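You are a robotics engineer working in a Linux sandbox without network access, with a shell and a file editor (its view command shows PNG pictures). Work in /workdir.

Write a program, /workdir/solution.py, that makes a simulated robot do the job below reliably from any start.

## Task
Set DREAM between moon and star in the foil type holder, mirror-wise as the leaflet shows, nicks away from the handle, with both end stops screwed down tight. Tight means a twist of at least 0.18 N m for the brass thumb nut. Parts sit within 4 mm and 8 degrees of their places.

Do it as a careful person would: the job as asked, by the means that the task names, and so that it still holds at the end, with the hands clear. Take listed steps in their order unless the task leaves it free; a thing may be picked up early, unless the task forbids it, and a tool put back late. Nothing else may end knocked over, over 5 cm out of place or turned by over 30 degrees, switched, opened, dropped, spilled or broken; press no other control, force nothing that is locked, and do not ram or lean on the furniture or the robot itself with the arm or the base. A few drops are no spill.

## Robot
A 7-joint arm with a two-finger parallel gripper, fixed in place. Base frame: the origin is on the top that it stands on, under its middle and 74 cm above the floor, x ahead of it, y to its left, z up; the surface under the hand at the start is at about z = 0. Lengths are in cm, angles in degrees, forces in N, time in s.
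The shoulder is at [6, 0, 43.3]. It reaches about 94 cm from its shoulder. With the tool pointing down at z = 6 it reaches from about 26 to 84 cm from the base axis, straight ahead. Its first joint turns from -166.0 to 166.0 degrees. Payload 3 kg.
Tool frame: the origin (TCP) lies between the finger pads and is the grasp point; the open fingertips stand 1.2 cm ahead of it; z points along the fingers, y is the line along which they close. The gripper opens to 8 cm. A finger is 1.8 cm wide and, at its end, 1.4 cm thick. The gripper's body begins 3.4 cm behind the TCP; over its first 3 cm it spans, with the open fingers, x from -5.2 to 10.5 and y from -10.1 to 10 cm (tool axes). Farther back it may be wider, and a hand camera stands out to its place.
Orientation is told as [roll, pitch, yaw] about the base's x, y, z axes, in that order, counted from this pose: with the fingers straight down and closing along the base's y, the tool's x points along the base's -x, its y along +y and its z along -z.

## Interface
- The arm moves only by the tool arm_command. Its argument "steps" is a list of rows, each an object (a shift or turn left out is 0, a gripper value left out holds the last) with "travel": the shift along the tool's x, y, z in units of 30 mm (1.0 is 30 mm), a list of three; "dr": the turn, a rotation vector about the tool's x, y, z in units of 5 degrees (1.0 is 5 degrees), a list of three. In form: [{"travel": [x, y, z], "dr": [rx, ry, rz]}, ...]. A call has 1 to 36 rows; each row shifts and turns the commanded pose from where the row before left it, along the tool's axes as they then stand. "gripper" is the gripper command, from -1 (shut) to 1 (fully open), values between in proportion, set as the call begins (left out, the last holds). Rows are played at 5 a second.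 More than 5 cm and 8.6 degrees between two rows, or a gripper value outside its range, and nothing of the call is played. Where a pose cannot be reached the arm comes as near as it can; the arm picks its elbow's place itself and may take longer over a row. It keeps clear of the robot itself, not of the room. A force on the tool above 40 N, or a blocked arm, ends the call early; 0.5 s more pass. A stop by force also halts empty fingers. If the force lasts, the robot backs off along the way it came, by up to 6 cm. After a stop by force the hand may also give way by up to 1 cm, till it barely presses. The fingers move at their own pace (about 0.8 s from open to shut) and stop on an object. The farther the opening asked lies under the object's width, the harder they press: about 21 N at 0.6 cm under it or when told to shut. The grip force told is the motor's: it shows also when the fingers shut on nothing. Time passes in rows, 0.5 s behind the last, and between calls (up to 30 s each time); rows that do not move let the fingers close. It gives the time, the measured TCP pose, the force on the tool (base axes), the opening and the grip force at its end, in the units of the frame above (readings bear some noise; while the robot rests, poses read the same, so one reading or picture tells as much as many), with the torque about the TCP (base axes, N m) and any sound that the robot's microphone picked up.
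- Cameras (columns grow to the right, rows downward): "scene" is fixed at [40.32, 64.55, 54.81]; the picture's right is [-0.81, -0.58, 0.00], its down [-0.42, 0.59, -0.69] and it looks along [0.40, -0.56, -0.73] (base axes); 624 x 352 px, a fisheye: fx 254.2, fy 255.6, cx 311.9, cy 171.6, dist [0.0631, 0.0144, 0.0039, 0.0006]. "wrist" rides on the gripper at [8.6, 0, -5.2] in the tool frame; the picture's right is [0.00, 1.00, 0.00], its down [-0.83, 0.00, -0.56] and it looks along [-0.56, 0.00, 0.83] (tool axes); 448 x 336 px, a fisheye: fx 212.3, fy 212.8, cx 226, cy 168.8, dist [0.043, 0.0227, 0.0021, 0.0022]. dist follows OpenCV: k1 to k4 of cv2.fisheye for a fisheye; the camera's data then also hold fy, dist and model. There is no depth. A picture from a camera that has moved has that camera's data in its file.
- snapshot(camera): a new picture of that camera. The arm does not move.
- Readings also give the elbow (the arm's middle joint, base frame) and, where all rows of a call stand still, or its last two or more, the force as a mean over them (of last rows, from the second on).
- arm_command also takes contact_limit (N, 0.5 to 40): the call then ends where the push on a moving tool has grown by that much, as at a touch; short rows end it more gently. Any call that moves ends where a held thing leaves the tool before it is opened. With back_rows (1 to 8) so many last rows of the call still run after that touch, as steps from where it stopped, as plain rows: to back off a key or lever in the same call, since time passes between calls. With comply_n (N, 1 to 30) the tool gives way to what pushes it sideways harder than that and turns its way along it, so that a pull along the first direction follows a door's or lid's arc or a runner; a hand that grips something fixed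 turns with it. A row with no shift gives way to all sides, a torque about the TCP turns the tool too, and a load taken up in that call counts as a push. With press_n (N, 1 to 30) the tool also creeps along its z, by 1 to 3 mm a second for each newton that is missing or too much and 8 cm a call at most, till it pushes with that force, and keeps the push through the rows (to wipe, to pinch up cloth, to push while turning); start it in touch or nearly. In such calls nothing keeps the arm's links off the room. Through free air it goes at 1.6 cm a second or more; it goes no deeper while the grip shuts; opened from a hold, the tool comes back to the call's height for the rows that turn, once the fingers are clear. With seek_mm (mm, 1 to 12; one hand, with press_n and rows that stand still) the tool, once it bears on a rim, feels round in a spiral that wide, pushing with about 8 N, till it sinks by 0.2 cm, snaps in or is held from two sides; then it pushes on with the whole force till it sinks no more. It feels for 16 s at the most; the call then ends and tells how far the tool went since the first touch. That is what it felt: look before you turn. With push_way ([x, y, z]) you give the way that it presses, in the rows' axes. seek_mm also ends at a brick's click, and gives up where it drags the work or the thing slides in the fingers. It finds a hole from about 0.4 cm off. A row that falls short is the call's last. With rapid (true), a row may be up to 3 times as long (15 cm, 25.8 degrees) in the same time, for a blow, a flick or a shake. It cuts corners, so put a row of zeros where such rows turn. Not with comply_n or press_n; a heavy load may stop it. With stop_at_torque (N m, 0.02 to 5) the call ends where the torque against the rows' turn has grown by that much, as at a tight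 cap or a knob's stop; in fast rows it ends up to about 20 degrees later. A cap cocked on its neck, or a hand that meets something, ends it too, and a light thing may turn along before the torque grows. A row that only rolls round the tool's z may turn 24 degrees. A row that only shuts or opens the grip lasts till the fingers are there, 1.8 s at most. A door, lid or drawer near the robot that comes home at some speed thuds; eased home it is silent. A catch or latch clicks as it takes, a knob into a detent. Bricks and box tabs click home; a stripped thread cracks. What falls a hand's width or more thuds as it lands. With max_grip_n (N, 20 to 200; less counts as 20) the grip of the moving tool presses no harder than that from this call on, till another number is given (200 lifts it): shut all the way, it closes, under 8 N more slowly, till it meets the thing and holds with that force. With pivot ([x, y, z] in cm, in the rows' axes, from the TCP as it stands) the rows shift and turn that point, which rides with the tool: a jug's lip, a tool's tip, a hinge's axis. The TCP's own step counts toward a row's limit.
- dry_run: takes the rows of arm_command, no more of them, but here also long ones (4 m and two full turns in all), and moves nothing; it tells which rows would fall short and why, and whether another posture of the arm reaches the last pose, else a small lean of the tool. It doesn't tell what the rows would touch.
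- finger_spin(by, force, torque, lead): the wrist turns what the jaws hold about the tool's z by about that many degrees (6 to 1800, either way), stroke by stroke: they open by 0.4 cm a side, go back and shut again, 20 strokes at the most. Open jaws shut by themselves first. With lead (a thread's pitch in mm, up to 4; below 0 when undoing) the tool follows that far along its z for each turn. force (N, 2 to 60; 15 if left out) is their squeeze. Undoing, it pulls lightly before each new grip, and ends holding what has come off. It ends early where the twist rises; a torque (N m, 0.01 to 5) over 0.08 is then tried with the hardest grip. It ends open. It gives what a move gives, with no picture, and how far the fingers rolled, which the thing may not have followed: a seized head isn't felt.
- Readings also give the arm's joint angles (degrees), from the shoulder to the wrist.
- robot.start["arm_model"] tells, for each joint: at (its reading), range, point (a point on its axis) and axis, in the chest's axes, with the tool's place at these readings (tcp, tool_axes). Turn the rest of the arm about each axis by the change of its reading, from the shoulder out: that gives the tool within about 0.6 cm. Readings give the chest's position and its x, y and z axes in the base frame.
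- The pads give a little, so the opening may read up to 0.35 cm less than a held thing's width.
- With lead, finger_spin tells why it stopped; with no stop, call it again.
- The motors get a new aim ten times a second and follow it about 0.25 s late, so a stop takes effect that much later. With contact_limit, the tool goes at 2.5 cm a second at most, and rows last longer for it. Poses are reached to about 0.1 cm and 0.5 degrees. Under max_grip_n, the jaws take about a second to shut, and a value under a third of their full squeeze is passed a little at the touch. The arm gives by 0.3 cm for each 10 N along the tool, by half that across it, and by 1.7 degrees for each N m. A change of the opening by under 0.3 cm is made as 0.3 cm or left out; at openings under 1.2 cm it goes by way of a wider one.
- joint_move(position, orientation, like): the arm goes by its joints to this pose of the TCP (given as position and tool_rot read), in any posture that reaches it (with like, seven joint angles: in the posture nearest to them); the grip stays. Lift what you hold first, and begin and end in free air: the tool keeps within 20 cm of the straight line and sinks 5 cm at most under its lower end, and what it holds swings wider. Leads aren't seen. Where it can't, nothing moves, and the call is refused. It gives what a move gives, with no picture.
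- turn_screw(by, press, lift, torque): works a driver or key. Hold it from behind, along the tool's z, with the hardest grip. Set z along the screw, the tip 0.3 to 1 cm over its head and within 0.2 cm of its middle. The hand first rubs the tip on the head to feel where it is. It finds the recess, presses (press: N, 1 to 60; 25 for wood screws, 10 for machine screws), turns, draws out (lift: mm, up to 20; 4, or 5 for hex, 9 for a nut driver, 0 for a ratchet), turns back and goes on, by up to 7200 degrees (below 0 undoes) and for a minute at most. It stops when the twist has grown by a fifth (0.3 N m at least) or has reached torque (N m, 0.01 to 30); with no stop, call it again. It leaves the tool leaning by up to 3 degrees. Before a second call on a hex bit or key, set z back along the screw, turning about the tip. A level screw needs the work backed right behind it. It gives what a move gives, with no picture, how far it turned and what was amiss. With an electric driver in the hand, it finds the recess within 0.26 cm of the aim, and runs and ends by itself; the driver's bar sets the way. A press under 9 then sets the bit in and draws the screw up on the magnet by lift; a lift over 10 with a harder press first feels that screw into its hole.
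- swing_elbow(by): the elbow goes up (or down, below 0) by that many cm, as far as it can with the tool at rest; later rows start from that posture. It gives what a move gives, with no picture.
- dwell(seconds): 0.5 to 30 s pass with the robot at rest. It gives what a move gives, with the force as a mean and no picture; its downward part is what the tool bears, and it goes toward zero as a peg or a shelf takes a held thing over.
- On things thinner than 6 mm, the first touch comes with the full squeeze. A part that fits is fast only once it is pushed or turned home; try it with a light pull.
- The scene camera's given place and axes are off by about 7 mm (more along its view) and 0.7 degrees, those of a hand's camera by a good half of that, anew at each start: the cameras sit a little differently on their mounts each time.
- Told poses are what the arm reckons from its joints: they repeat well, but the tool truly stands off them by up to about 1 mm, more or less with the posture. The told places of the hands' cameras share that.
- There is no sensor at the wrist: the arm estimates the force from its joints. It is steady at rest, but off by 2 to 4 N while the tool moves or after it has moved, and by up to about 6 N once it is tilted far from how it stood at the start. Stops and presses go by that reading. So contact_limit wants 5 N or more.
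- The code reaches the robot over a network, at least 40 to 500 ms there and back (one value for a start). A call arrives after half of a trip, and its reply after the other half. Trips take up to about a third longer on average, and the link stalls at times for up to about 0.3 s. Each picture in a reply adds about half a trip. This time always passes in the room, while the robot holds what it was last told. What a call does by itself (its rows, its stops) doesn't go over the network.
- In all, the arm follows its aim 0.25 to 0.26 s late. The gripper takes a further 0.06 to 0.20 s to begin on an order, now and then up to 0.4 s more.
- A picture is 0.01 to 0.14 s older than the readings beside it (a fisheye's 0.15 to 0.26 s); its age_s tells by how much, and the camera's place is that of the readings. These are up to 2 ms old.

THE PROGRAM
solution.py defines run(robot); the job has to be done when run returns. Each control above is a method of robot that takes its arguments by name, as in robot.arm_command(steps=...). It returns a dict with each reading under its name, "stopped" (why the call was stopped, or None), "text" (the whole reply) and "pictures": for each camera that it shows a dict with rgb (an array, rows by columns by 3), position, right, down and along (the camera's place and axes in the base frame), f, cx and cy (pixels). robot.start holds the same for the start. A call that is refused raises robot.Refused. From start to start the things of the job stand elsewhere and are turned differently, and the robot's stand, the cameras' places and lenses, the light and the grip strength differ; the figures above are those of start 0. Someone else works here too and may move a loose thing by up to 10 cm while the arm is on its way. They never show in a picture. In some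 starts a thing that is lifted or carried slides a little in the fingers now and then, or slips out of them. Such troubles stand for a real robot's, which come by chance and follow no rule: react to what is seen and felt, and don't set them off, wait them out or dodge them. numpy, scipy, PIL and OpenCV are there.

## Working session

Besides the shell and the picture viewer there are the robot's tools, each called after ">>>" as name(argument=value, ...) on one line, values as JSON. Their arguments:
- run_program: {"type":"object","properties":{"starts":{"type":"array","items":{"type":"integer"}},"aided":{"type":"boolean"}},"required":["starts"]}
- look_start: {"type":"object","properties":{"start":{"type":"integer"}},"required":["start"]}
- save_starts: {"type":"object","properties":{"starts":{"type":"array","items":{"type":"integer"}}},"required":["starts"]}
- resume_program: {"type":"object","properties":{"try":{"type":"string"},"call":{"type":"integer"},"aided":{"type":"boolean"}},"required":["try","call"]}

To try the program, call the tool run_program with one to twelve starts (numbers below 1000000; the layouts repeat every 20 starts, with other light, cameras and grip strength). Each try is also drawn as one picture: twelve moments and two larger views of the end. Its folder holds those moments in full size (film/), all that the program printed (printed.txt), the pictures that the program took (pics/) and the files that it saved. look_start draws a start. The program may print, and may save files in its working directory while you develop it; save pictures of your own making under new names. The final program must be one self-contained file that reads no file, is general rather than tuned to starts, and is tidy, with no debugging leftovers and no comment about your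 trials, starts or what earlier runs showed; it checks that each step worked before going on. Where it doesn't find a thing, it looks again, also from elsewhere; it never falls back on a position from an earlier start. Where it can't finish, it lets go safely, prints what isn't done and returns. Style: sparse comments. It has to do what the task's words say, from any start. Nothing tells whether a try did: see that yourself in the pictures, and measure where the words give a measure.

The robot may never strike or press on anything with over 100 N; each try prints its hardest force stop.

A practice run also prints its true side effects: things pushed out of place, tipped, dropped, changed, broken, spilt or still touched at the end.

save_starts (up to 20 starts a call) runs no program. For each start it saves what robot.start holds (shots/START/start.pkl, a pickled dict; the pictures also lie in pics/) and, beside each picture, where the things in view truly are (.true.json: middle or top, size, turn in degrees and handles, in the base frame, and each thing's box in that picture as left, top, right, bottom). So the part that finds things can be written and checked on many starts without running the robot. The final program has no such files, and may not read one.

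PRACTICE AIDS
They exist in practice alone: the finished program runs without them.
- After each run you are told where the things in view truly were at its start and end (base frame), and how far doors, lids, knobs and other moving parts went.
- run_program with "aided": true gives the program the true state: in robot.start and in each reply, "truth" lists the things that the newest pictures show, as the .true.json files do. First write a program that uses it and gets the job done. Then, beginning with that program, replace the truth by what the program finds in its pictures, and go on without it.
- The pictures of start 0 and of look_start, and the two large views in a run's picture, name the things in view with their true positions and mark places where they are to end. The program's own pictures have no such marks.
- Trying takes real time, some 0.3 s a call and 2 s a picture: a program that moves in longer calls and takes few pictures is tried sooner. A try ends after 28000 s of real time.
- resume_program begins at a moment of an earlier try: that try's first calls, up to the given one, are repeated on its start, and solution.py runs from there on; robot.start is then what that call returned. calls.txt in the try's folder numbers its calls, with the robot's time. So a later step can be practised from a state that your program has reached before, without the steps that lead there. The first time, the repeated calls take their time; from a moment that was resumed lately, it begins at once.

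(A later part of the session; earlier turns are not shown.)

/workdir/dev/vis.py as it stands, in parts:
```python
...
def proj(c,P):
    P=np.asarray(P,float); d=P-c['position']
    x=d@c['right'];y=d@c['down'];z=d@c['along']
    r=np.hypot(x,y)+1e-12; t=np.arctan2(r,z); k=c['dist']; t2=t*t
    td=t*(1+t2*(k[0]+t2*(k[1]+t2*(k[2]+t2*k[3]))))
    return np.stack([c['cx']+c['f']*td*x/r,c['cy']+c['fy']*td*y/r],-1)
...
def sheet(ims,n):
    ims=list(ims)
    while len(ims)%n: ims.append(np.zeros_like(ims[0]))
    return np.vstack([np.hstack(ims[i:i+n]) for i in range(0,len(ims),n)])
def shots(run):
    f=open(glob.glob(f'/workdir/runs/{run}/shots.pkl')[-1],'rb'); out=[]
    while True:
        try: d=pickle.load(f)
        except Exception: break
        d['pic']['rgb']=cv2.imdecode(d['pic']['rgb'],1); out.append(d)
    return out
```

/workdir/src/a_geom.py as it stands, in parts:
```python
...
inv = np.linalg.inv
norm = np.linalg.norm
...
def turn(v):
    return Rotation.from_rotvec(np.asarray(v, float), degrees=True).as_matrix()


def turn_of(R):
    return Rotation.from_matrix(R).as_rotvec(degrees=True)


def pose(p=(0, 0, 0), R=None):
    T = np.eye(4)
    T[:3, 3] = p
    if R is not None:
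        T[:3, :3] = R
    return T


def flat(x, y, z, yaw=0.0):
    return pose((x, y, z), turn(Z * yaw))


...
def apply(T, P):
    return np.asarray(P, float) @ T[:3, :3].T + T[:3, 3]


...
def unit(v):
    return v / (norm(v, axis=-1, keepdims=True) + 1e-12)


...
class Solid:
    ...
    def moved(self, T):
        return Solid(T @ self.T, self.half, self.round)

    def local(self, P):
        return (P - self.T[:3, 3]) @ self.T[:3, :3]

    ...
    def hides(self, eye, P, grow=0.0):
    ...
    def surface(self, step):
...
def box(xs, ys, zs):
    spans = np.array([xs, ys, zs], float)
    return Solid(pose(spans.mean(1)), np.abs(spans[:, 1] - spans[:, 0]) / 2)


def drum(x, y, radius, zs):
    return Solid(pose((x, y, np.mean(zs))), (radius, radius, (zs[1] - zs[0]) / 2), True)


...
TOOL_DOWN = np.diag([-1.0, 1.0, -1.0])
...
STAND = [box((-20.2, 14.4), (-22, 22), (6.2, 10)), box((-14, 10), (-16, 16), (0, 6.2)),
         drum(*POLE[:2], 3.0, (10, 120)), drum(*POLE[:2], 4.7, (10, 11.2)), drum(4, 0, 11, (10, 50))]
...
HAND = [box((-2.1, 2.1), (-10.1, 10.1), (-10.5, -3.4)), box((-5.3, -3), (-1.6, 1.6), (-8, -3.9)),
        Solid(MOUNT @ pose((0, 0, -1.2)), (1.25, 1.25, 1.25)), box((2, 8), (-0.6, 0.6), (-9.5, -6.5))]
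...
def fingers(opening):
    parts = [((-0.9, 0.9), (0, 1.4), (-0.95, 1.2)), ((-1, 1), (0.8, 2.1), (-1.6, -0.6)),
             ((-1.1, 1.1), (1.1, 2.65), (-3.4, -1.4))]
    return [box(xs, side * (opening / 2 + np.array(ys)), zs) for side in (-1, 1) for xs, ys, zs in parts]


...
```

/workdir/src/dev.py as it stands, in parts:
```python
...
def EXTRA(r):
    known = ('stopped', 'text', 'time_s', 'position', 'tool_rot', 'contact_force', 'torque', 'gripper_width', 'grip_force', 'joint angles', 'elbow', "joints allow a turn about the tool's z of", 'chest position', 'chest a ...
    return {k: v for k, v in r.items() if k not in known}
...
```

View /workdir/v/a.png

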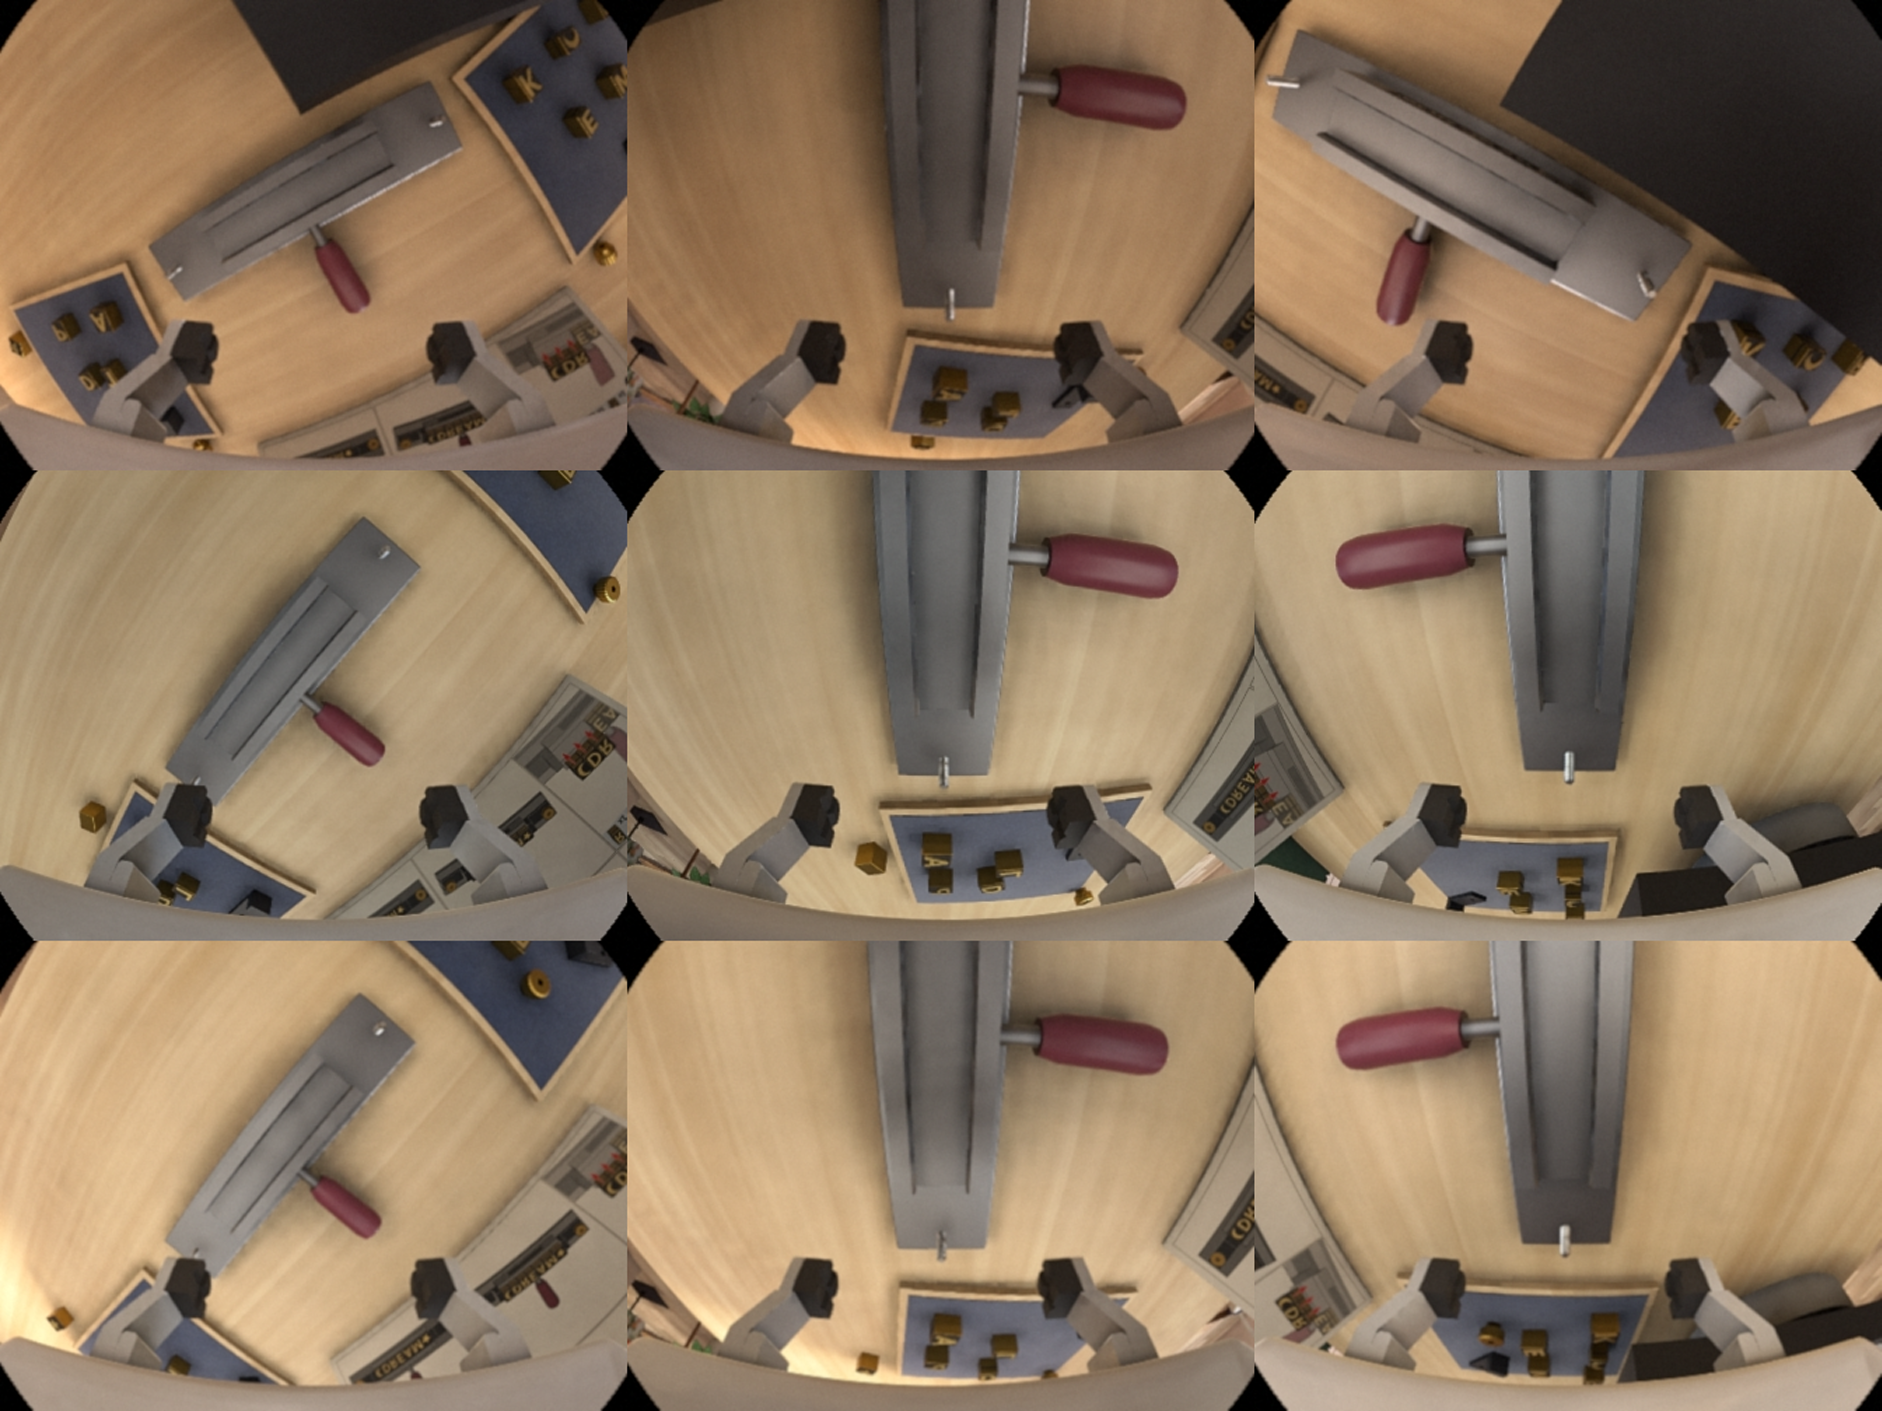

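```bash
cd /workdir && cat > src/b_view.py <<'E'
# ---------------------------------------------------------------- pictures and edge fitting

def nudged(T, step):
    """T shifted and turned along the axes of the frame that it is given in."""
    return pose(T[:3, 3] + step[:3], turn(step[3:]) @ T[:3, :3])


def offset(T, origin):
    return np.r_[T[:3, 3] - origin[:3, 3], turn_of(T[:3, :3] @ origin[:3, :3].T)]


def sample(image, uv):
    shape = uv.shape[:-1]
    uv = uv.reshape(-1, 2)
    count = len(uv)
    padded = np.zeros((-(-max(count, 1) // 256) * 256, 2), np.float32)
    padded[:count] = uv
    out = cv2.remap(image, padded.reshape(-1, 256, 2), None, cv2.INTER_LINEAR, borderMode=cv2.BORDER_REPLICATE)
    return out.reshape(len(padded), *image.shape[2:])[:count].reshape(*shape, *image.shape[2:])


class Lens:
    """What the hand camera's pictures share: how it truly sits on its mount, and its colour cast."""

    def __init__(self):
        self.fix = np.eye(4)
        self.wood = None


class View:
    def __init__(self, picture, tool, opening, lens):
        self.lens, self.tool = lens, tool
        self.told = pose(picture["position"], np.column_stack([picture[k] for k in ("right", "down", "along")]))
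        self.focal = np.array([picture["f"], picture.get("fy", picture["f"])])
        self.middle = np.array([picture["cx"], picture["cy"]])
        self.bend = np.r_[1, picture["dist"]][::-1]
        self.rgb = np.asarray(picture["rgb"])
        self.tone = np.log(self.rgb.astype(np.float32) + 12)
        self.robot = [s.moved(tool) for s in fingers(opening) + HAND[:1]] + STAND
        self.load = []

    @property
    def camera(self):
        return self.told @ self.lens.fix

    @property
    def eye(self):
        return self.camera[:3, 3]

    def pixels(self, Q):
        r = np.hypot(Q[..., 0], Q[..., 1]) + 1e-9
        t = np.arctan2(r, Q[..., 2])
        return self.middle + self.focal * Q[..., :2] * (t * np.polyval(self.bend, t * t) / r)[..., None]

    def project(self, P):
        return self.pixels(apply(inv(self.camera), P))

    def rays(self, uv):
        q = (uv - self.middle) / self.focal
        angles = np.linspace(0, 1.4, 200)
        t = np.interp(norm(q, axis=-1), angles * np.polyval(self.bend, angles ** 2), angles)[..., None]
        return np.concatenate([unit(q) * np.sin(t), np.cos(t)], -1) @ self.camera[:3, :3].T

    def frames(self, uv, rim=3):
        size = np.array(self.rgb.shape[1::-1])
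        return ((uv > rim) & (uv < size - 1 - rim)).all(-1) & (norm((uv - self.middle) / self.focal, axis=-1) < 1.1)

    def sees(self, P, solids=(), grow=0.15):
        seen = self.frames(self.project(P))
        eye = self.eye
        if seen.any():
            centre = P[seen].mean(0)
            radius = norm(P[seen] - centre, axis=1).max()
            way = centre - eye
            for s in [*self.robot, *self.load, *solids]:
                d = s.T[:3, 3] - eye
                miss = norm(d - way * np.clip(d @ way / (way @ way), 0, 1))
                if miss < radius + norm(s.half + grow):
                    seen[seen] = ~s.hides(eye, P[seen], grow)
        return seen


class Shape:
    """A body made of solids, with points along its outer edges."""

    def __init__(self, solids, step=0.2):
        self.solids, self.step = solids, step
        P, D = map(np.vstack, zip(*[self.borders(s) for s in solids]))
        u = unit(np.cross(D, np.where(np.abs(D[:, 2:]) > 0.9, X, Z)))
        v = np.cross(D, u)
        filled = sum(self.distance(P + 0.02 * (np.cos(a) * u + np.sin(a) * v)) < 0
                     for a in np.radians(np.arange(22.5, 360, 45)))
        self.P, self.D = P[filled <= 2], D[filled <= 2]
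        self.skin = np.vstack([s.surface(max(0.5, step)) for s in solids])

    def distance(self, P):
        return np.min([s.distance(P) for s in self.solids], 0)

    def ticks(self, half):
        n = max(1, int(round((2 * half - 0.2) / self.step)))
        return ((np.arange(n) + 0.5) / n * 2 - 1)[:, None] * max(half - 0.1, 0)

    def borders(self, s):
        P, D = [], []
        if s.round:
            a = np.linspace(0, 2 * np.pi, max(12, int(2 * np.pi * s.half[0] / self.step)), endpoint=False)[:, None]
            for end in (-1, 1):
                P.append((np.cos(a) * X + np.sin(a) * Y + end * Z) * s.half)
                D.append(np.cos(a) * Y - np.sin(a) * X)
        else:
            for k, i, j in itertools.product(range(3), (-1, 1), (-1, 1)):
                way, u, v = np.roll(np.eye(3), -k, 0)
                P.append(self.ticks(s.half[k]) * way + (i * u + j * v) * s.half)
                D.append(np.tile(way, (len(P[-1]), 1)))
        return apply(s.T, np.vstack(P)), np.vstack(D) @ s.T[:3, :3].T

    def edges(self, T, eye):
        """Points and directions of the edges that show from eye when the body stands at T."""
        eye = apply(inv(T), eye)
        P, D = [self.P], [self.D]
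        for s in self.solids:
            e = s.local(eye)
            if s.round and np.hypot(*e[:2]) > s.half[0] * 1.2:
                for side in (-1, 1):
                    a = np.arctan2(e[1], e[0]) + side * np.arccos(s.half[0] / np.hypot(*e[:2]))
                    heights = np.linspace(-0.8, 0.8, max(2, int(s.half[2] * 8)))[:, None]
                    P.append(apply(s.T, (np.cos(a) * X + np.sin(a) * Y + heights * Z) * s.half))
                    D.append(np.tile(s.T[:3, 2], (len(heights), 1)))
        P, D = np.vstack(P), np.vstack(D)
        near = P + 0.03 * unit(eye - P)
        shown = ~np.any([s.hides(eye, near, -0.004) for s in self.solids], 0)
        return apply(T, P[shown]), D[shown] @ T[:3, :3].T


def edge_errors(view, shape, T, reach, solids=()):
    """How far the picture's edges lie from the body's, in pixels, and how that changes with its and the camera's pose."""
    P, D = shape.edges(T, view.eye)
    seen = view.sees(P, solids)
    P, D = P[seen], D[seen]
    C = view.camera
    Q = apply(inv(C), P)
    uv = view.pixels(Q)
    slopes = np.stack([(view.pixels(Q + 0.01 * axis) - uv) * 100 for axis in (X, Y, Z)], -1)
    along = np.einsum("nij,nj->ni", slopes, D @ C[:3, :3])
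    share = np.minimum(norm(along, axis=1) * shape.step / 2.5, 1)
    along = unit(along)
    across = along[:, ::-1] * (1, -1)
    span = np.arange(-np.ceil(reach) - 1.5, np.ceil(reach) + 1.6, 0.5)
    spots = uv[:, None, None] + across[:, None, None] * span[:, None, None] + along[:, None, None] * [[-1.2], [0], [1.2]]
    profile = sample(view.tone, spots).mean(2)
    change = profile[:, 3:] - profile[:, :-3]
    light = change.mean(-1)
    contrast = np.sqrt(light ** 2 + 2 * ((change - light[..., None]) ** 2).sum(-1))
    span = (span[3:] + span[:-3]) / 2
    peaks = (contrast[:, 1:-1] >= contrast[:, :-2]) & (contrast[:, 1:-1] > contrast[:, 2:])
    merit = peaks * contrast[:, 1:-1] * np.exp(-(span[1:-1] / reach) ** 2)
    n, best = np.arange(len(P)), merit.argmax(1) + 1
    a, b, c = (contrast[n, best + k] for k in (-1, 0, 1))
    error = span[best] + np.clip(0.25 * (c - a) / (2 * b - a - c + 1e-6), -0.25, 0.25)
    sure = np.clip((b - 0.025) / 0.1, 0, 1) * (merit.max(1, initial=0) > 0)
    g = np.einsum("ni,nij->nj", across, slopes)
    by_camera = -np.hstack([g, np.radians(np.cross(Q, g))])
    g = g @ C[:3, :3].T
    by_body = np.hstack([g, np.radians(np.cross(P - T[:3, 3], g))])
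    return error, sure, share, by_body, by_camera


FLAT = np.array([1, 1, 0.02, 0.1, 0.1, 15])
LOOSE = np.array([1, 1, 0.3, 6, 6, 15])


def fit(shape, T, views, slack=FLAT, reach=(6, 4, 3, 2, 2), solids=()):
    """Moves a body onto the edges in the views; gives its pose and the share of its edges that are found."""
    origin, found = T, 0.0
    prior = np.diag(1 / np.square(slack)) if np.ndim(slack) == 1 else slack
    for r in reach:
        error, sure, share, J, _ = map(np.concatenate, zip(*[edge_errors(v, shape, T, r, solids) for v in views]))
        if len(error) < 8:
            return T, 0.0
        w = sure * share / (1 + (error / (0.3 * r)) ** 2)
        T = nudged(T, np.linalg.solve(J.T * w @ J + prior, J.T @ (w * error) - prior @ offset(T, origin)))
        found = float((sure * share) @ np.exp(-error ** 2 / 2) / share.sum())
    return T, found


E
cat > dev/lib.py <<'E'
import sys,glob,pickle; sys.path.insert(0,'/workdir/dev')
from vis import sheet, shots
import cv2, numpy as np
np.set_printoptions(precision=2,suppress=True,linewidth=200)
for f in sorted(glob.glob('/workdir/src/[a-w]_*.py')): exec(compile(open(f).read(),f,'exec'))
def LOG(*a): pass
def tool_of(s): return pose(s['position'], Rotation.from_euler('xyz', s['tool_rot'], degrees=True).as_matrix() @ TOOL_DOWN)
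def views(run):
    lens=Lens(); V=[]; truth={}
    for s in shots(run):
        v=View(s['pic'],tool_of(s),s['gripper_width'],lens); v.tag=s['tag']; v.truth=s['truth']; v.call=s['call']; v.opening=s['gripper_width']; V.append(v)
        for t in s['truth'] or []:
            if 'yaw' in t and 'size' in t and 'centre' in t:
                k=[k for k in truth if k[0]==t['name'] and norm(np.array(truth[k]['centre'])-t['centre'])<1.5]
                truth[k[0] if k else (t['name'],len(truth))]=t
    return V,list(truth.values()),lens
def crop(v,p,half,items=(),zoom=None,gain=1,size=360):
    c=np.round(v.project(np.array(p,float))).astype(int); zoom=size/(2*half)
    M=np.array([[zoom,0,(half-c[0])*zoom],[0,zoom,(half-c[1])*zoom]])
    im=cv2.warpAffine(v.rgb[...,::-1],M,(size,size),flags=cv2.INTER_CUBIC)
    if gain!=1: im=(255*(im/255.)**(1/gain)).astype(np.uint8)
    im=np.ascontiguousarray(im)
    for it in items:
        P,D=it[0].edges(it[1],v.eye)
        for q in v.project(P)@M[:,:2].T+M[:,2]: cv2.circle(im,tuple(int(x) for x in np.round(np.clip(q,-1e4,1e4)*8)),8,it[2] if len(it)>2 else (0,255,0),-1,cv2.LINE_AA,3)
    return im
def label(im,t): cv2.putText(im,str(t),(3,14),0,.5,(255,255,255),1,cv2.LINE_AA); return im
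FULL=['006_start3','007_start18','007_start19']+['008_start%d'%n for n in (21,5,29,12,34,36,37)]
FAR=['007_start%d'%n for n in (1,5,9,10,11,12,13,14,16,17)]
E
cat > dev/t3.py <<'E'
from lib import *
ims=[]
for r in ['008_start36','008_start12','008_start29','008_start34']:
    V,tr,lens=views(r)
    for v in V:
        if any(k in v.tag for k in('stop','nut','star')):
            t=min([t for t in tr if t['name']==v.tag],key=lambda t:norm(t['centre']-v.eye))
            ims.append(label(crop(v,t['centre'],62 if 'stop' in v.tag else 38,size=256,gain=1.3),r[9:]+' %d'%t['tilt']))
cv2.imwrite('/workdir/v/a.png',sheet(ims[:28],7))
E
cd dev && python3 t3.py
```

```text
(no output)
```

View /workdir/v/a.png

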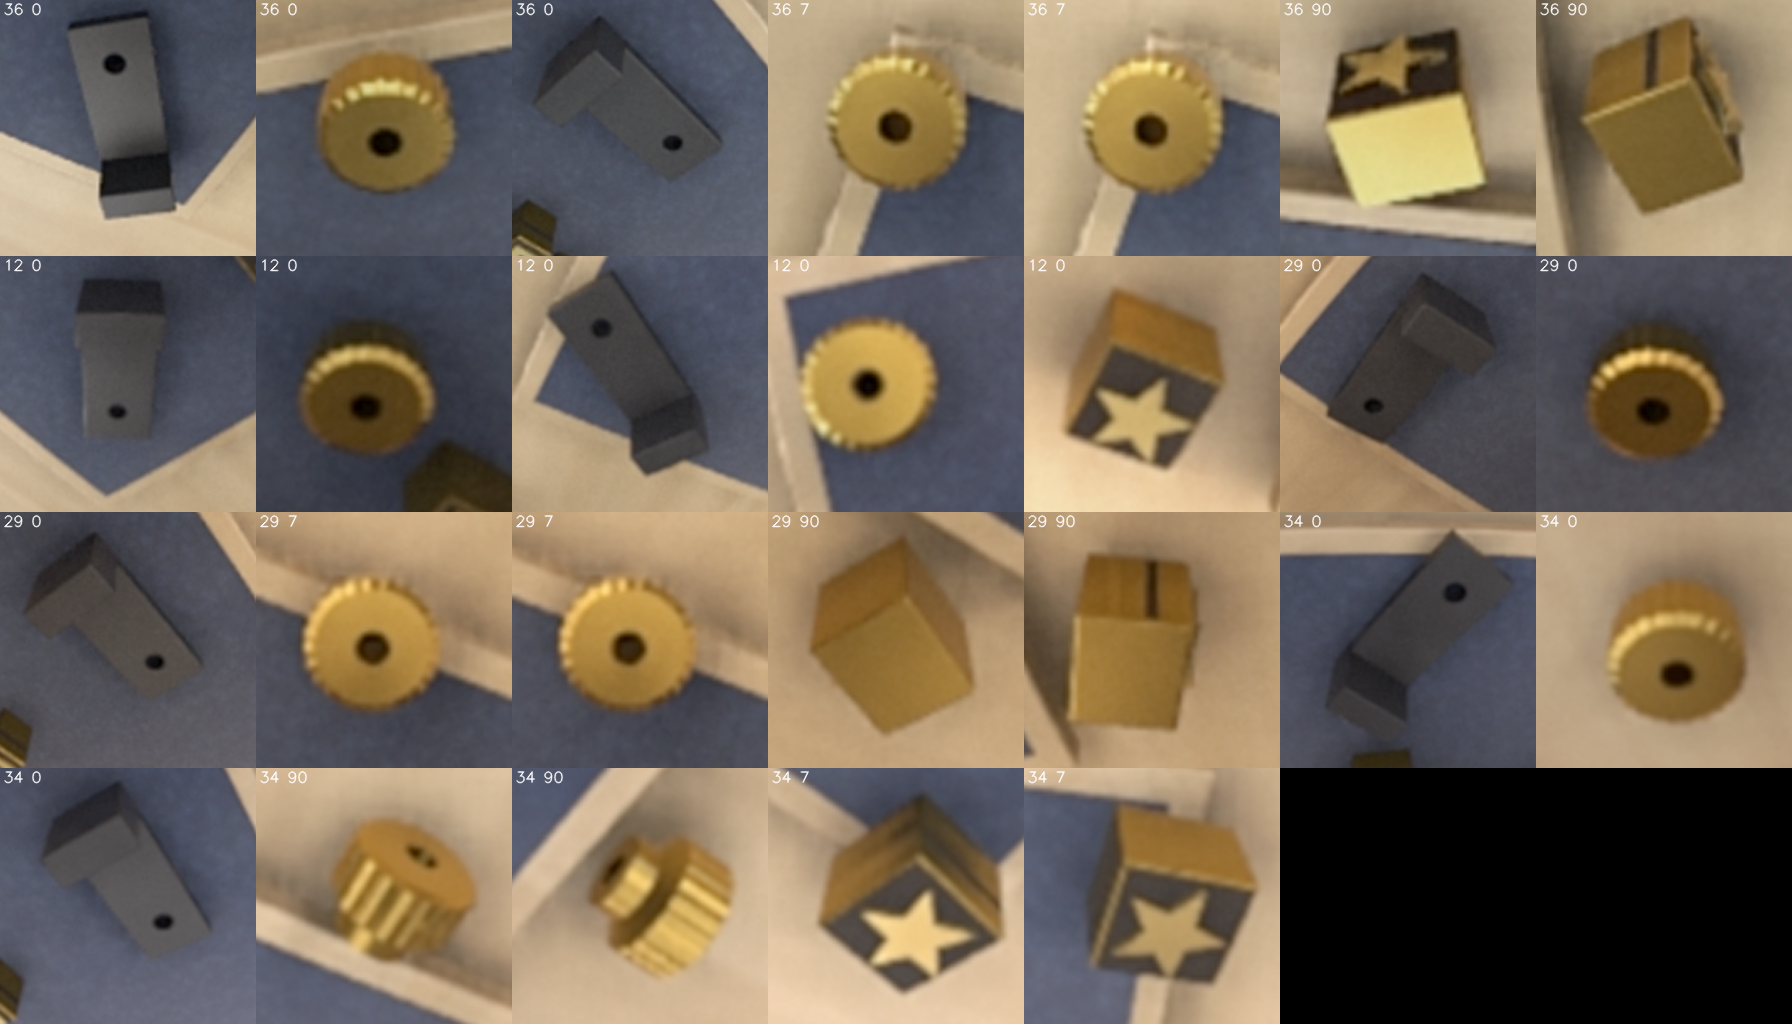

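```bash
cd /workdir && python3 - <<'E'
t=open('src/b_view.py').read()
t=t[:t.index('FLAT = np.array')]
t+='''FLAT = np.array([1, 1, 0.02, 0.1, 0.1, 15])
LOOSE = np.array([1, 1, 0.3, 6, 6, 15])
WOBBLE = np.diag(1 / np.square([0.04, 0.04, 0.04, 0.1, 0.1, 0.1]))
MOUNT_PLAY = np.array([0.3, 0.3, 0.4, 0.5, 0.5, 0.5])


def normal_equations(error, w, J, by_camera):
    """Least squares terms for one picture, allowing for the arm's small error of place."""
    B = J.T * w @ by_camera
    K = B @ inv(by_camera.T * w @ by_camera + WOBBLE)
    return J.T * w @ J - K @ B.T, (J.T - K @ by_camera.T) @ (w * error)


def fit(shape, T, views, slack=FLAT, reach=(6, 4, 3, 2, 2), solids=(), origin=None):
    """Moves a body onto the edges in the views; gives its pose and the share of its edges that are found."""
    origin = T if origin is None else origin
    prior = np.diag(1 / np.square(slack)) if np.ndim(slack) == 1 else slack
    for r in reach:
        A, b, found, total = prior.copy(), -prior @ offset(T, origin), 0.0, 3.0
        for view in views:
            error, sure, share, J, by_camera = edge_errors(view, shape, T, r, solids)
            H, g = normal_equations(error, sure * share / (1 + (error / (0.3 * r)) ** 2), J, by_camera)
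            A, b = A + H, b + g
            found, total = found + (sure * share) @ np.exp(-error ** 2 / 2), total + share.sum()
        T = nudged(T, np.linalg.solve(A, b))
    return T, float(found / total)


def adjust(lens, things, reach=(3, 2, 2)):
    """Refines the camera's mount together with the poses of the things, each in its own views."""
    origins = [t.T for t in things]
    prior = 1 / np.square(np.concatenate([MOUNT_PLAY] + [t.slack for t in things]))
    views = list(dict.fromkeys(v for t in things for v in t.views))
    for r in reach:
        A = np.diag(prior)
        b = -prior * np.concatenate([offset(lens.fix, np.eye(4))] + [offset(t.T, o) for t, o in zip(things, origins)])
        for view in views:
            terms = []
            for i, t in enumerate(things, 1):
                if view in t.views:
                    error, sure, share, by_body, by_camera = edge_errors(view, t.shape, t.T, r, view.others(t))
                    J = np.zeros((len(error), len(prior)))
                    J[:, :6], J[:, 6 * i:6 * i + 6] = by_camera, by_body
                    terms.append((error, sure * share / (1 + (error / (0.3 * r)) ** 2), J, by_camera))
            H, g = normal_equations(*map(np.concatenate, zip(*terms)))
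            A, b = A + H, b + g
        steps = np.linalg.solve(A, b).reshape(-1, 6)
        lens.fix = nudged(lens.fix, steps[0])
        for t, step in zip(things, steps[1:]):
            t.T = nudged(t.T, step)


'''
t=t.replace('''        self.load = []

''','''        self.load = []
        self.scene = {}

    def others(self, thing):
        return [s for t, solids in self.scene.items() if t is not thing for s in solids]

''')
open('src/b_view.py','w').write(t)
E
cat > dev/dims.py <<'E'
from lib import *
import types,time
def holder(p):
    return Shape([box((-p['L'],p['L']),(-p['W'],p['W']),(0,p['H'])),box((-p['l'],p['l']),(-p['w'],p['w']),(p['H'],p['floor'])),
      *[box((-p['l'],p['l']),(s*p['c'],s*p['w']),(p['floor'],p['top'])) for s in (-1,1)],*[drum(s*p['sx'],0,p['sr'],(p['H'],p['sz'])) for s in (-1,1)]],.3)
def board(p): return Shape([box((-p['bx'],p['bx']),(-p['by'],p['by']),(1.19,1.2))],.6)
def stop(p): return Shape([box((-p['a'],p['a']),(-p['b'],p['b']),(0,p['ft'])),box((-p['a'],p['up']-p['a']),(-p['b'],p['b']),(p['ft'],p['sh']))])
P=dict(L=14.45,W=3.2,H=.8,l=7.8,w=2.4,floor=2.4,c=1.4,top=3.3,sx=12.8,sr=.3,sz=3.0,bx=10.7,by=11.2,a=3.2,b=1.25,ft=.6,up=1.2,sh=2.6)
if __name__=='__main__':
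  D={}
  for r in FULL:
    V,tr,lens=views(r); th=[]
    for t in tr:
        T=flat(*t['centre'][:2],t['foot_top_z'][0],t['yaw']); n=t['name']
        if 'holder' in n: k=holder; T=T@pose((0,-3.9,0))
        elif 'type board' in n: k=board
        elif 'stop' in n: k=stop
        else: continue
        vs=[v for v in V if v.tag!='fing' and norm(v.eye-T[:3,3])<(26 if k is stop else 36 if k is holder else 50) and v.sees(np.array([T[:3,3]+Z]))[0]]
        th.append(type('t',(),{})()); th[-1].__dict__.update(T=T,T0=T,k=k,shape=k(P),views=vs,slack=FLAT)
    t0=time.time(); adjust(lens,th,(8,6,4,3,2,2)); print(r,offset(lens.fix,np.eye(4)),'%.1f'%(time.time()-t0),*[(offset(t.T,t.T0)[[0,1,5]]) for t in th if t.k is not board])
    D[r]=th
  ims=[]
  for r in ['008_start21','008_start36','008_start12']:
    t=[t for t in D[r] if t.k is holder][0]
    for v in [v for v in t.views if v.tag=='holder'][::2]:
        ims.append(crop(v,apply(t.T,(-8,0,2)),90,[(t.shape,t.T)],size=600,gain=1.3))
  cv2.imwrite('/workdir/v/a.png',sheet(ims,3))
E
cd dev && python3 dims.py
```

```text
006_start3 [ 0.22  0.21 -0.01 -0.02  0.18  0.34] 0.4 [-0.02  0.08 -0.09] [-0.01  0.15  0.12] [ 0.11  0.08 -0.51]
007_start18 [ 0.37 -0.19 -0.11  0.22  0.53 -0.23] 0.4 [ 0.04 -0.08  0.09] [-0.01 -0.1  -0.43] [-0.13 -0.05  0.14]
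007_start19 [ 0.26 -0.11 -0.64  0.22  0.39  0.13] 0.4 [ 0.14 -0.02 -0.02] [0.1  0.05 0.22] [0.04 0.01 0.31]
008_start21 [-0.3   0.01 -0.25 -0.26  0.07 -0.31] 0.4 [ 0.09 -0.05  0.04] [0.04 0.07 0.37] [ 0.09 -0.01  0.33]
008_start5 [ 0.11  0.24  0.15  0.04 -0.46  0.29] 0.3 [0.09 0.1  0.12] [-0.02  0.17 -0.17] [-0.01  0.04  0.08]
008_start29 [ 0.2   0.11 -0.52  0.31  0.03  0.02] 0.4 [0.03 0.09 0.1 ] [0.04 0.17 0.14] [0.1  0.11 0.33]
008_start12 [ 0.22 -0.05 -0.82 -0.48  0.28  0.06] 0.4 [0.07 0.07 0.08] [ 0.01  0.05 -0.35] [0.   0.21 0.38]
008_start34 [-0.31 -0.08  0.04 -0.24  0.13 -0.03] 0.4 [ 0.04  0.17 -0.23] [-0.04  0.   -0.03] [-0.02  0.1   0.36]
008_start36 [ 0.01  0.13 -0.23 -0.6   0.05 -0.14] 0.5 [ 0.05 -0.06 -0.19] [ 0.04  0.13 -0.01] [-0.01 -0.08 -0.4 ]
008_start37 [ 0.    0.   -0.14 -0.37  0.32  0.23] 0.4 [-0.12  0.03 -0.11] [-0.01  0.1   0.47] [ 0.04  0.22 -0.11]
```

View /workdir/v/a.png

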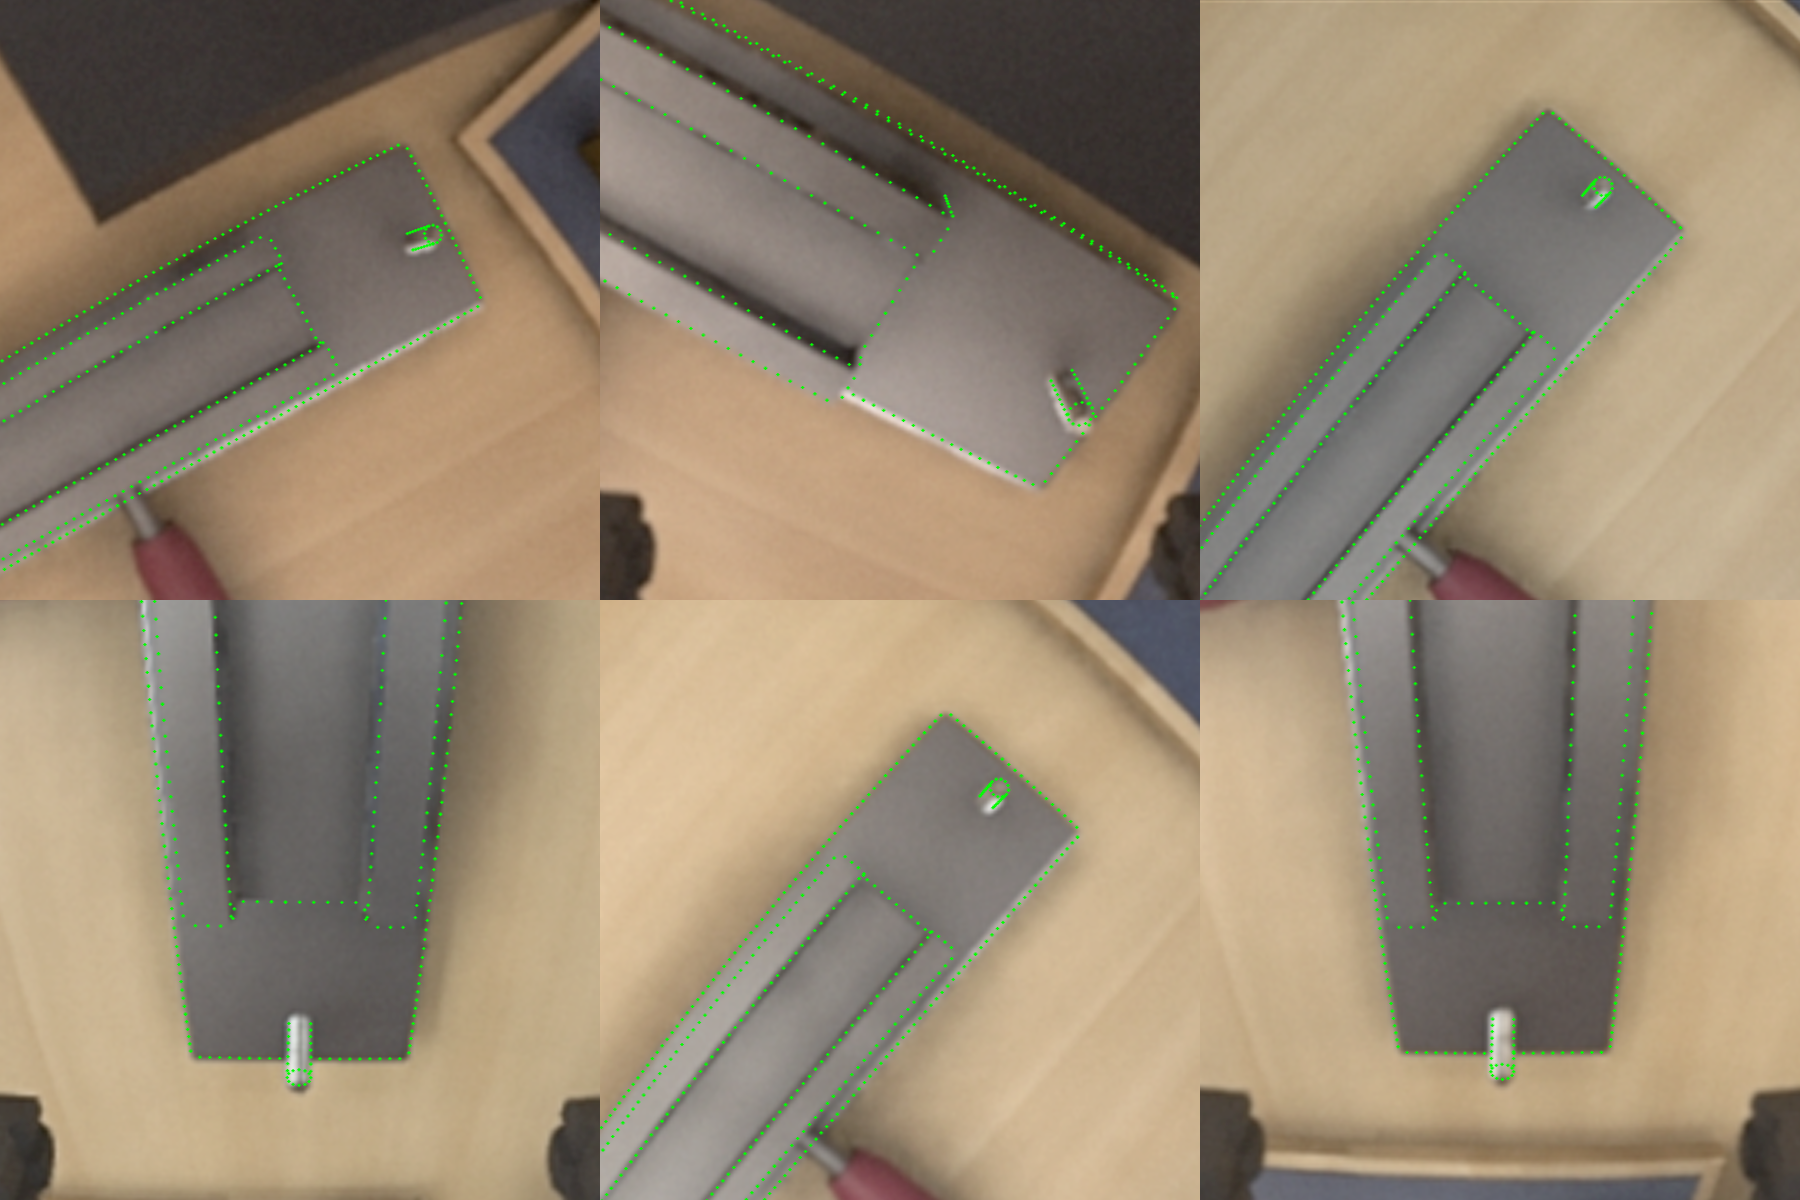

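```bash
cd /workdir && sed -i 's/self.P, self.D = P\[filled <= 2\], D\[filled <= 2\]/self.P, self.D = P[filled % 4 > 0], D[filled % 4 > 0]/; s/with points along its outer edges/with points along its edges/' src/b_view.py && cat > dev/dims2.py <<'E'
from lib import *
from dims import holder,board,stop,P
import sys
WID=dict(star=2.4,m=2.6,a=2.3,e=1.8,r=2.0,d=2.2,moon=1.9,k=2.0,l=1.6,p=1.8)
P.update({'w_'+k:v/2 for k,v in WID.items()}); P.update(td=1.25,th=2.15,nr=1.3,nh=1.85,nc=.7,ncr=.7,hx=1.9,hr=.32,nhr=.3)
def stop(p): return Shape([box((-p['a'],p['a']),(-p['b'],p['b']),(0,p['ft'])),box((-p['a'],p['up']-p['a']),(-p['b'],p['b']),(p['ft'],p['sh'])),drum(p['hx'],0,p['hr'],(p['ft']-.2,p['ft']+.012))])
def nut(p): return Shape([drum(0,0,p['nr'],(p['nc'],p['nh'])),drum(0,0,p['ncr'],(0,p['nc'])),drum(0,0,p['nhr'],(1.985,2.0))])
def typ(k): return lambda p: Shape([box((-p['w_'+k],p['w_'+k]),(-p['td'],p['td']),(0,p['th']))])
TY={k:typ(k) for k in WID}
K=list(P); LENS=float(sys.argv[1])
D={}
class O: pass
for r in FULL:
    V,tr,lens=views(r); th=[]
    for t in tr:
        T=flat(*t['centre'][:2],t['foot_top_z'][0],t['yaw']); n=t['name']
        if t['tilt']>1: continue
        if 'holder' in n: k=holder; T=T@pose((0,-3.9,0))
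        elif 'type board' in n: k=board
        elif 'end stop' in n: k=stop
        elif 'thumb nut' in n: k=nut
        elif 'brass letter' in n: k=TY[n[-1]]
        elif 'ornament' in n and n[:4] in TY: k=TY[n[:4]]
        else: continue
        vs=[v for v in V if v.tag!='fing' and norm(v.eye-T[:3,3])<(50 if k in (holder,board) else 24) and v.sees(np.array([T[:3,3]+Z]))[0]]
        o=O(); o.__dict__.update(T=T,T0=T,k=k,shape=k(P),views=vs,slack=FLAT,n=n); th.append(o)
    for v in V: v.scene={t:[s.moved(t.T) for s in t.shape.solids] for t in th if t.k is not board}
    adjust(lens,[t for t in th if t.k in (holder,board,stop)],(8,6,4,3)); adjust(lens,th,(3,2))
    D[r]=(V,th,lens,np.zeros(4))
from functools import lru_cache
for it in range(7):
    SH={}
    for k in [holder,board,stop,nut,*TY.values()]:
        s0=k(P); SH[k]=(s0,[])
        for j,q in enumerate(K):
            s1=k({**P,q:P[q]+1e-5})
            if any(np.abs(a.T-b.T).max()+np.abs(a.half-b.half).max()>0 for a,b in zip(s0.solids,s1.solids)): SH[k][1].append((j,s1))
    nd=len(K); AD=np.eye(nd)/.3**2; bD=np.zeros(nd); keep={}; rr=3 if it<3 else 2; rms=[]
    for r,(V,th,lens,lp) in D.items():
        pr=np.r_[np.zeros(nd),1/np.square(np.concatenate([np.array([.02,3,3,.02])*LENS+1e-6,MOUNT_PLAY]+[t.slack for t in th]))]
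        A=np.diag(pr); b=-pr*np.concatenate([np.zeros(nd),lp,offset(lens.fix,np.eye(4))]+[offset(t.T,t.T0) for t in th])
        for v in V:
            terms=[]
            for i,t in enumerate(th):
                if v not in t.views: continue
                t.shape=SH[t.k][0]
                e,su,sh,bb,bc=edge_errors(v,t.shape,t.T,rr,v.others(t))
                P0,D0=t.shape.edges(t.T,v.eye); seen=v.sees(P0,v.others(t))
                J=np.zeros((len(e),len(pr))); o=nd+4
                J[:,o:o+6]=bc; J[:,o+6+6*i:o+12+6*i]=bb
                for j,s1 in SH[t.k][1]:
                    P1,_=s1.edges(t.T,v.eye)
                    if P1.shape==P0.shape and np.abs(P1-P0).max()<1e-3: J[:,j]=(((P1-P0)/1e-5)[seen]*bb[:,:3]).sum(1)
                uv=v.project(P0[seen]); al=unit(v.project(P0[seen]+.01*D0[seen])-uv); ac=al[:,::-1]*(1,-1)
                J[:,nd]=((uv-v.middle)*ac).sum(1); J[:,nd+1:nd+3]=ac; J[:,nd+3]=J[:,nd]*(((uv-v.middle)/v.focal)**2).sum(1)
                w=su*sh/(1+(e/(.3*rr))**2); terms.append((e,w,J,bc)); rms.append((w@e**2,w.sum()))
            if terms:
                H,g=normal_equations(*map(np.concatenate,zip(*terms))); A+=H; b+=g
        Ai=inv(A[nd:,nd:]); AD+=A[:nd,:nd]-A[:nd,nd:]@Ai@A[nd:,:nd]; bD+=b[:nd]-A[:nd,nd:]@Ai@b[nd:]; keep[r]=(Ai,A[nd:,:nd],b[nd:])
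    dd=np.linalg.solve(AD,bD)
    for j,q in enumerate(K): P[q]+=dd[j]
    for r,(V,th,lens,lp) in D.items():
        Ai,B,b=keep[r]; x=Ai@(b-B@dd); lp+=x[:4]
        for v in V: v.focal=v.focal*(1+x[0]); v.middle=v.middle+x[1:3]; v.bend[-2]+=x[3]
        st=x[4:].reshape(-1,6); lens.fix=nudged(lens.fix,st[0])
        for t,s in zip(th,st[1:]): t.T=nudged(t.T,s)
    s=np.sum(rms,0)
print('rms',np.sqrt(s[0]/s[1]),s[1])
print({k:round(float(v),2) for k,v in P.items()})
E=[]
for r,(V,th,lens,lp) in D.items():
    e=np.array([offset(t.T,t.T0)[[0,1,5]] for t in th if t.views and t.k not in(holder,)])
    print(r,lp*[100,1,1,100],offset(lens.fix,np.eye(4)),e.mean(0),e.std(0),[offset(inv(t.T0)@t.T,np.eye(4))[[0,1,5]] for t in th if t.k is holder][0])
pickle.dump({r:(lens.fix,lp,[(t.n,t.T) for t in th]) for r,(V,th,lens,lp) in D.items()},open('/workdir/dev/cal%d.pkl'%LENS,'wb'))
E
cd dev && export OMP_NUM_THREADS=1; (python3 dims2.py 0 > o0.txt 2>&1 &  python3 dims2.py 1 > o1.txt 2>&1; wait); cat o0.txt o1.txt
```

```text
rms 0.4243101345509997 77053.81690997469
{'L': 14.43, 'W': 3.17, 'H': 0.79, 'l': 7.75, 'w': 2.48, 'floor': 2.23, 'c': 1.51, 'top': 2.86, 'sx': 12.81, 'sr': 0.25, 'sz': 2.99, 'bx': 10.62, 'by': 11.12, 'a': 3.14, 'b': 1.25, 'ft': 0.61, 'up': 1.12, 'sh': 2.5, 'w_star': 1.16, 'w_m': 1.25, 'w_a': 1.15, 'w_e': 0.83, 'w_r': 0.97, 'w_d': 1.02, 'w_moon': 0.95, 'w_k': 0.98, 'w_l': 0.8, 'w_p': 0.87, 'td': 1.25, 'th': 1.95, 'nr': 1.27, 'nh': 1.84, 'nc': 0.86, 'ncr': 0.74, 'hx': 1.77, 'hr': 0.29, 'nhr': 0.25}
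006_start3 [-0. -0. -0. -0.] [ 0.22  0.17  0.17 -0.05  0.19  0.33] [0.04 0.13 0.36] [0.06 0.07 0.59] [ 0.    0.12 -0.13]
007_start18 [-0. -0. -0. -0.] [ 0.4  -0.25  0.09  0.18  0.47 -0.23] [-0.05 -0.06  0.25] [0.09 0.05 0.98] [-0.01 -0.03  0.08]
007_start19 [-0. -0. -0. -0.] [ 0.26 -0.16 -0.44  0.18  0.38  0.2 ] [ 0.07 -0.    0.16] [0.04 0.05 0.44] [ 0.09  0.02 -0.08]
008_start21 [-0.  0. -0. -0.] [-0.24 -0.   -0.06 -0.26  0.01 -0.34] [0.08 0.   0.14] [0.05 0.05 0.93] [ 0.08  0.07 -0.11]
008_start5 [-0. -0. -0.  0.] [ 0.07  0.15  0.31 -0.12 -0.4   0.22] [0.05 0.1  0.18] [0.05 0.09 0.54] [ 0.16 -0.    0.29]
008_start29 [-0. -0. -0. -0.] [ 0.22  0.1  -0.31  0.32 -0.02 -0.02] [0.07 0.09 0.55] [0.04 0.03 1.15] [0.11 0.15 0.03]
008_start12 [-0. -0. -0. -0.] [ 0.24 -0.05 -0.63 -0.44  0.26  0.12] [ 0.06  0.05 -0.27] [0.07 0.09 0.79] [0.1  0.13 0.03]
008_start34 [-0.  0. -0. -0.] [-0.32 -0.12  0.22 -0.28  0.15 -0.03] [-0.02  0.02 -0.15] [0.06 0.03 1.74] [-0.15 -0.01 -0.27]
008_start36 [-0.  0. -0. -0.] [ 0.03  0.14 -0.04 -0.58 -0.   -0.18] [0.02 0.01 0.04] [0.04 0.09 1.1 ] [ 0.11  0.01 -0.19]
008_start37 [-0. -0. -0. -0.] [ 0.04 -0.02  0.05 -0.31  0.25  0.27] [0.04 0.07 0.04] [0.04 0.04 0.49] [0.05 0.11 0.01]
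rms 0.41336455985181947 78578.03170293846
{'L': 14.44, 'W': 3.17, 'H': 0.82, 'l': 7.75, 'w': 2.46, 'floor': 2.23, 'c': 1.51, 'top': 2.9, 'sx': 12.82, 'sr': 0.25, 'sz': 3.0, 'bx': 10.63, 'by': 11.13, 'a': 3.15, 'b': 1.25, 'ft': 0.61, 'up': 1.12, 'sh': 2.49, 'w_star': 1.17, 'w_m': 1.24, 'w_a': 1.15, 'w_e': 0.83, 'w_r': 0.96, 'w_d': 1.02, 'w_moon': 0.95, 'w_k': 0.97, 'w_l': 0.81, 'w_p': 0.87, 'td': 1.25, 'th': 1.94, 'nr': 1.27, 'nh': 1.84, 'nc': 0.86, 'ncr': 0.74, 'hx': 1.77, 'hr': 0.29, 'nhr': 0.25}
006_start3 [-0.31 -0.63 -1.12  0.17] [0.2  0.16 0.21 0.22 0.05 0.32] [0.03 0.13 0.28] [0.06 0.06 0.62] [ 0.01  0.11 -0.13]
007_start18 [-0.23 -0.63 -0.49  0.16] [ 0.38 -0.24  0.1   0.3   0.35 -0.24] [-0.05 -0.07  0.29] [0.07 0.05 0.9 ] [ 0.   -0.05  0.08]
007_start19 [-0.52 -0.38 -1.2   0.22] [ 0.25 -0.17 -0.34  0.47  0.29  0.17] [ 0.07 -0.    0.31] [0.04 0.04 0.53] [ 0.1   0.01 -0.07]
008_start21 [-0.84  0.71 -0.97  0.41] [-0.22  0.01  0.09  0.03  0.15 -0.34] [ 0.07 -0.04  0.17] [0.06 0.05 0.8 ] [ 0.07  0.04 -0.07]
008_start5 [-0.51 -0.7  -0.46  0.53] [ 0.06  0.17  0.36  0.05 -0.57  0.2 ] [0.05 0.09 0.17] [0.05 0.08 0.55] [ 0.13 -0.01  0.3 ]
008_start29 [-0.59 -0.29 -0.96  0.04] [ 0.23  0.09 -0.19  0.55 -0.09 -0.01] [0.05 0.06 0.53] [0.06 0.03 0.92] [0.12 0.13 0.03]
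008_start12 [-0.64 -0.88 -1.35  0.09] [ 0.23 -0.08 -0.5  -0.15  0.06  0.14] [ 0.05  0.04 -0.49] [0.11 0.11 1.17] [0.09 0.11 0.  ]
008_start34 [-0.52  0.87 -1.   -0.12] [-0.29 -0.14  0.34 -0.07  0.32 -0.02] [-0.03  0.   -0.14] [0.09 0.03 1.27] [-0.13 -0.02 -0.23]
008_start36 [-0.51 -0.08 -1.09  0.3 ] [ 0.03  0.13  0.04 -0.31 -0.02 -0.18] [ 0.01 -0.01 -0.19] [0.05 0.09 0.54] [ 0.09 -0.01 -0.18]
008_start37 [-0.38 -0.73 -1.17 -0.09] [ 0.02 -0.04  0.13 -0.04  0.09  0.26] [ 0.03  0.06 -0.01] [0.06 0.04 0.52] [0.05 0.09 0.01]
```

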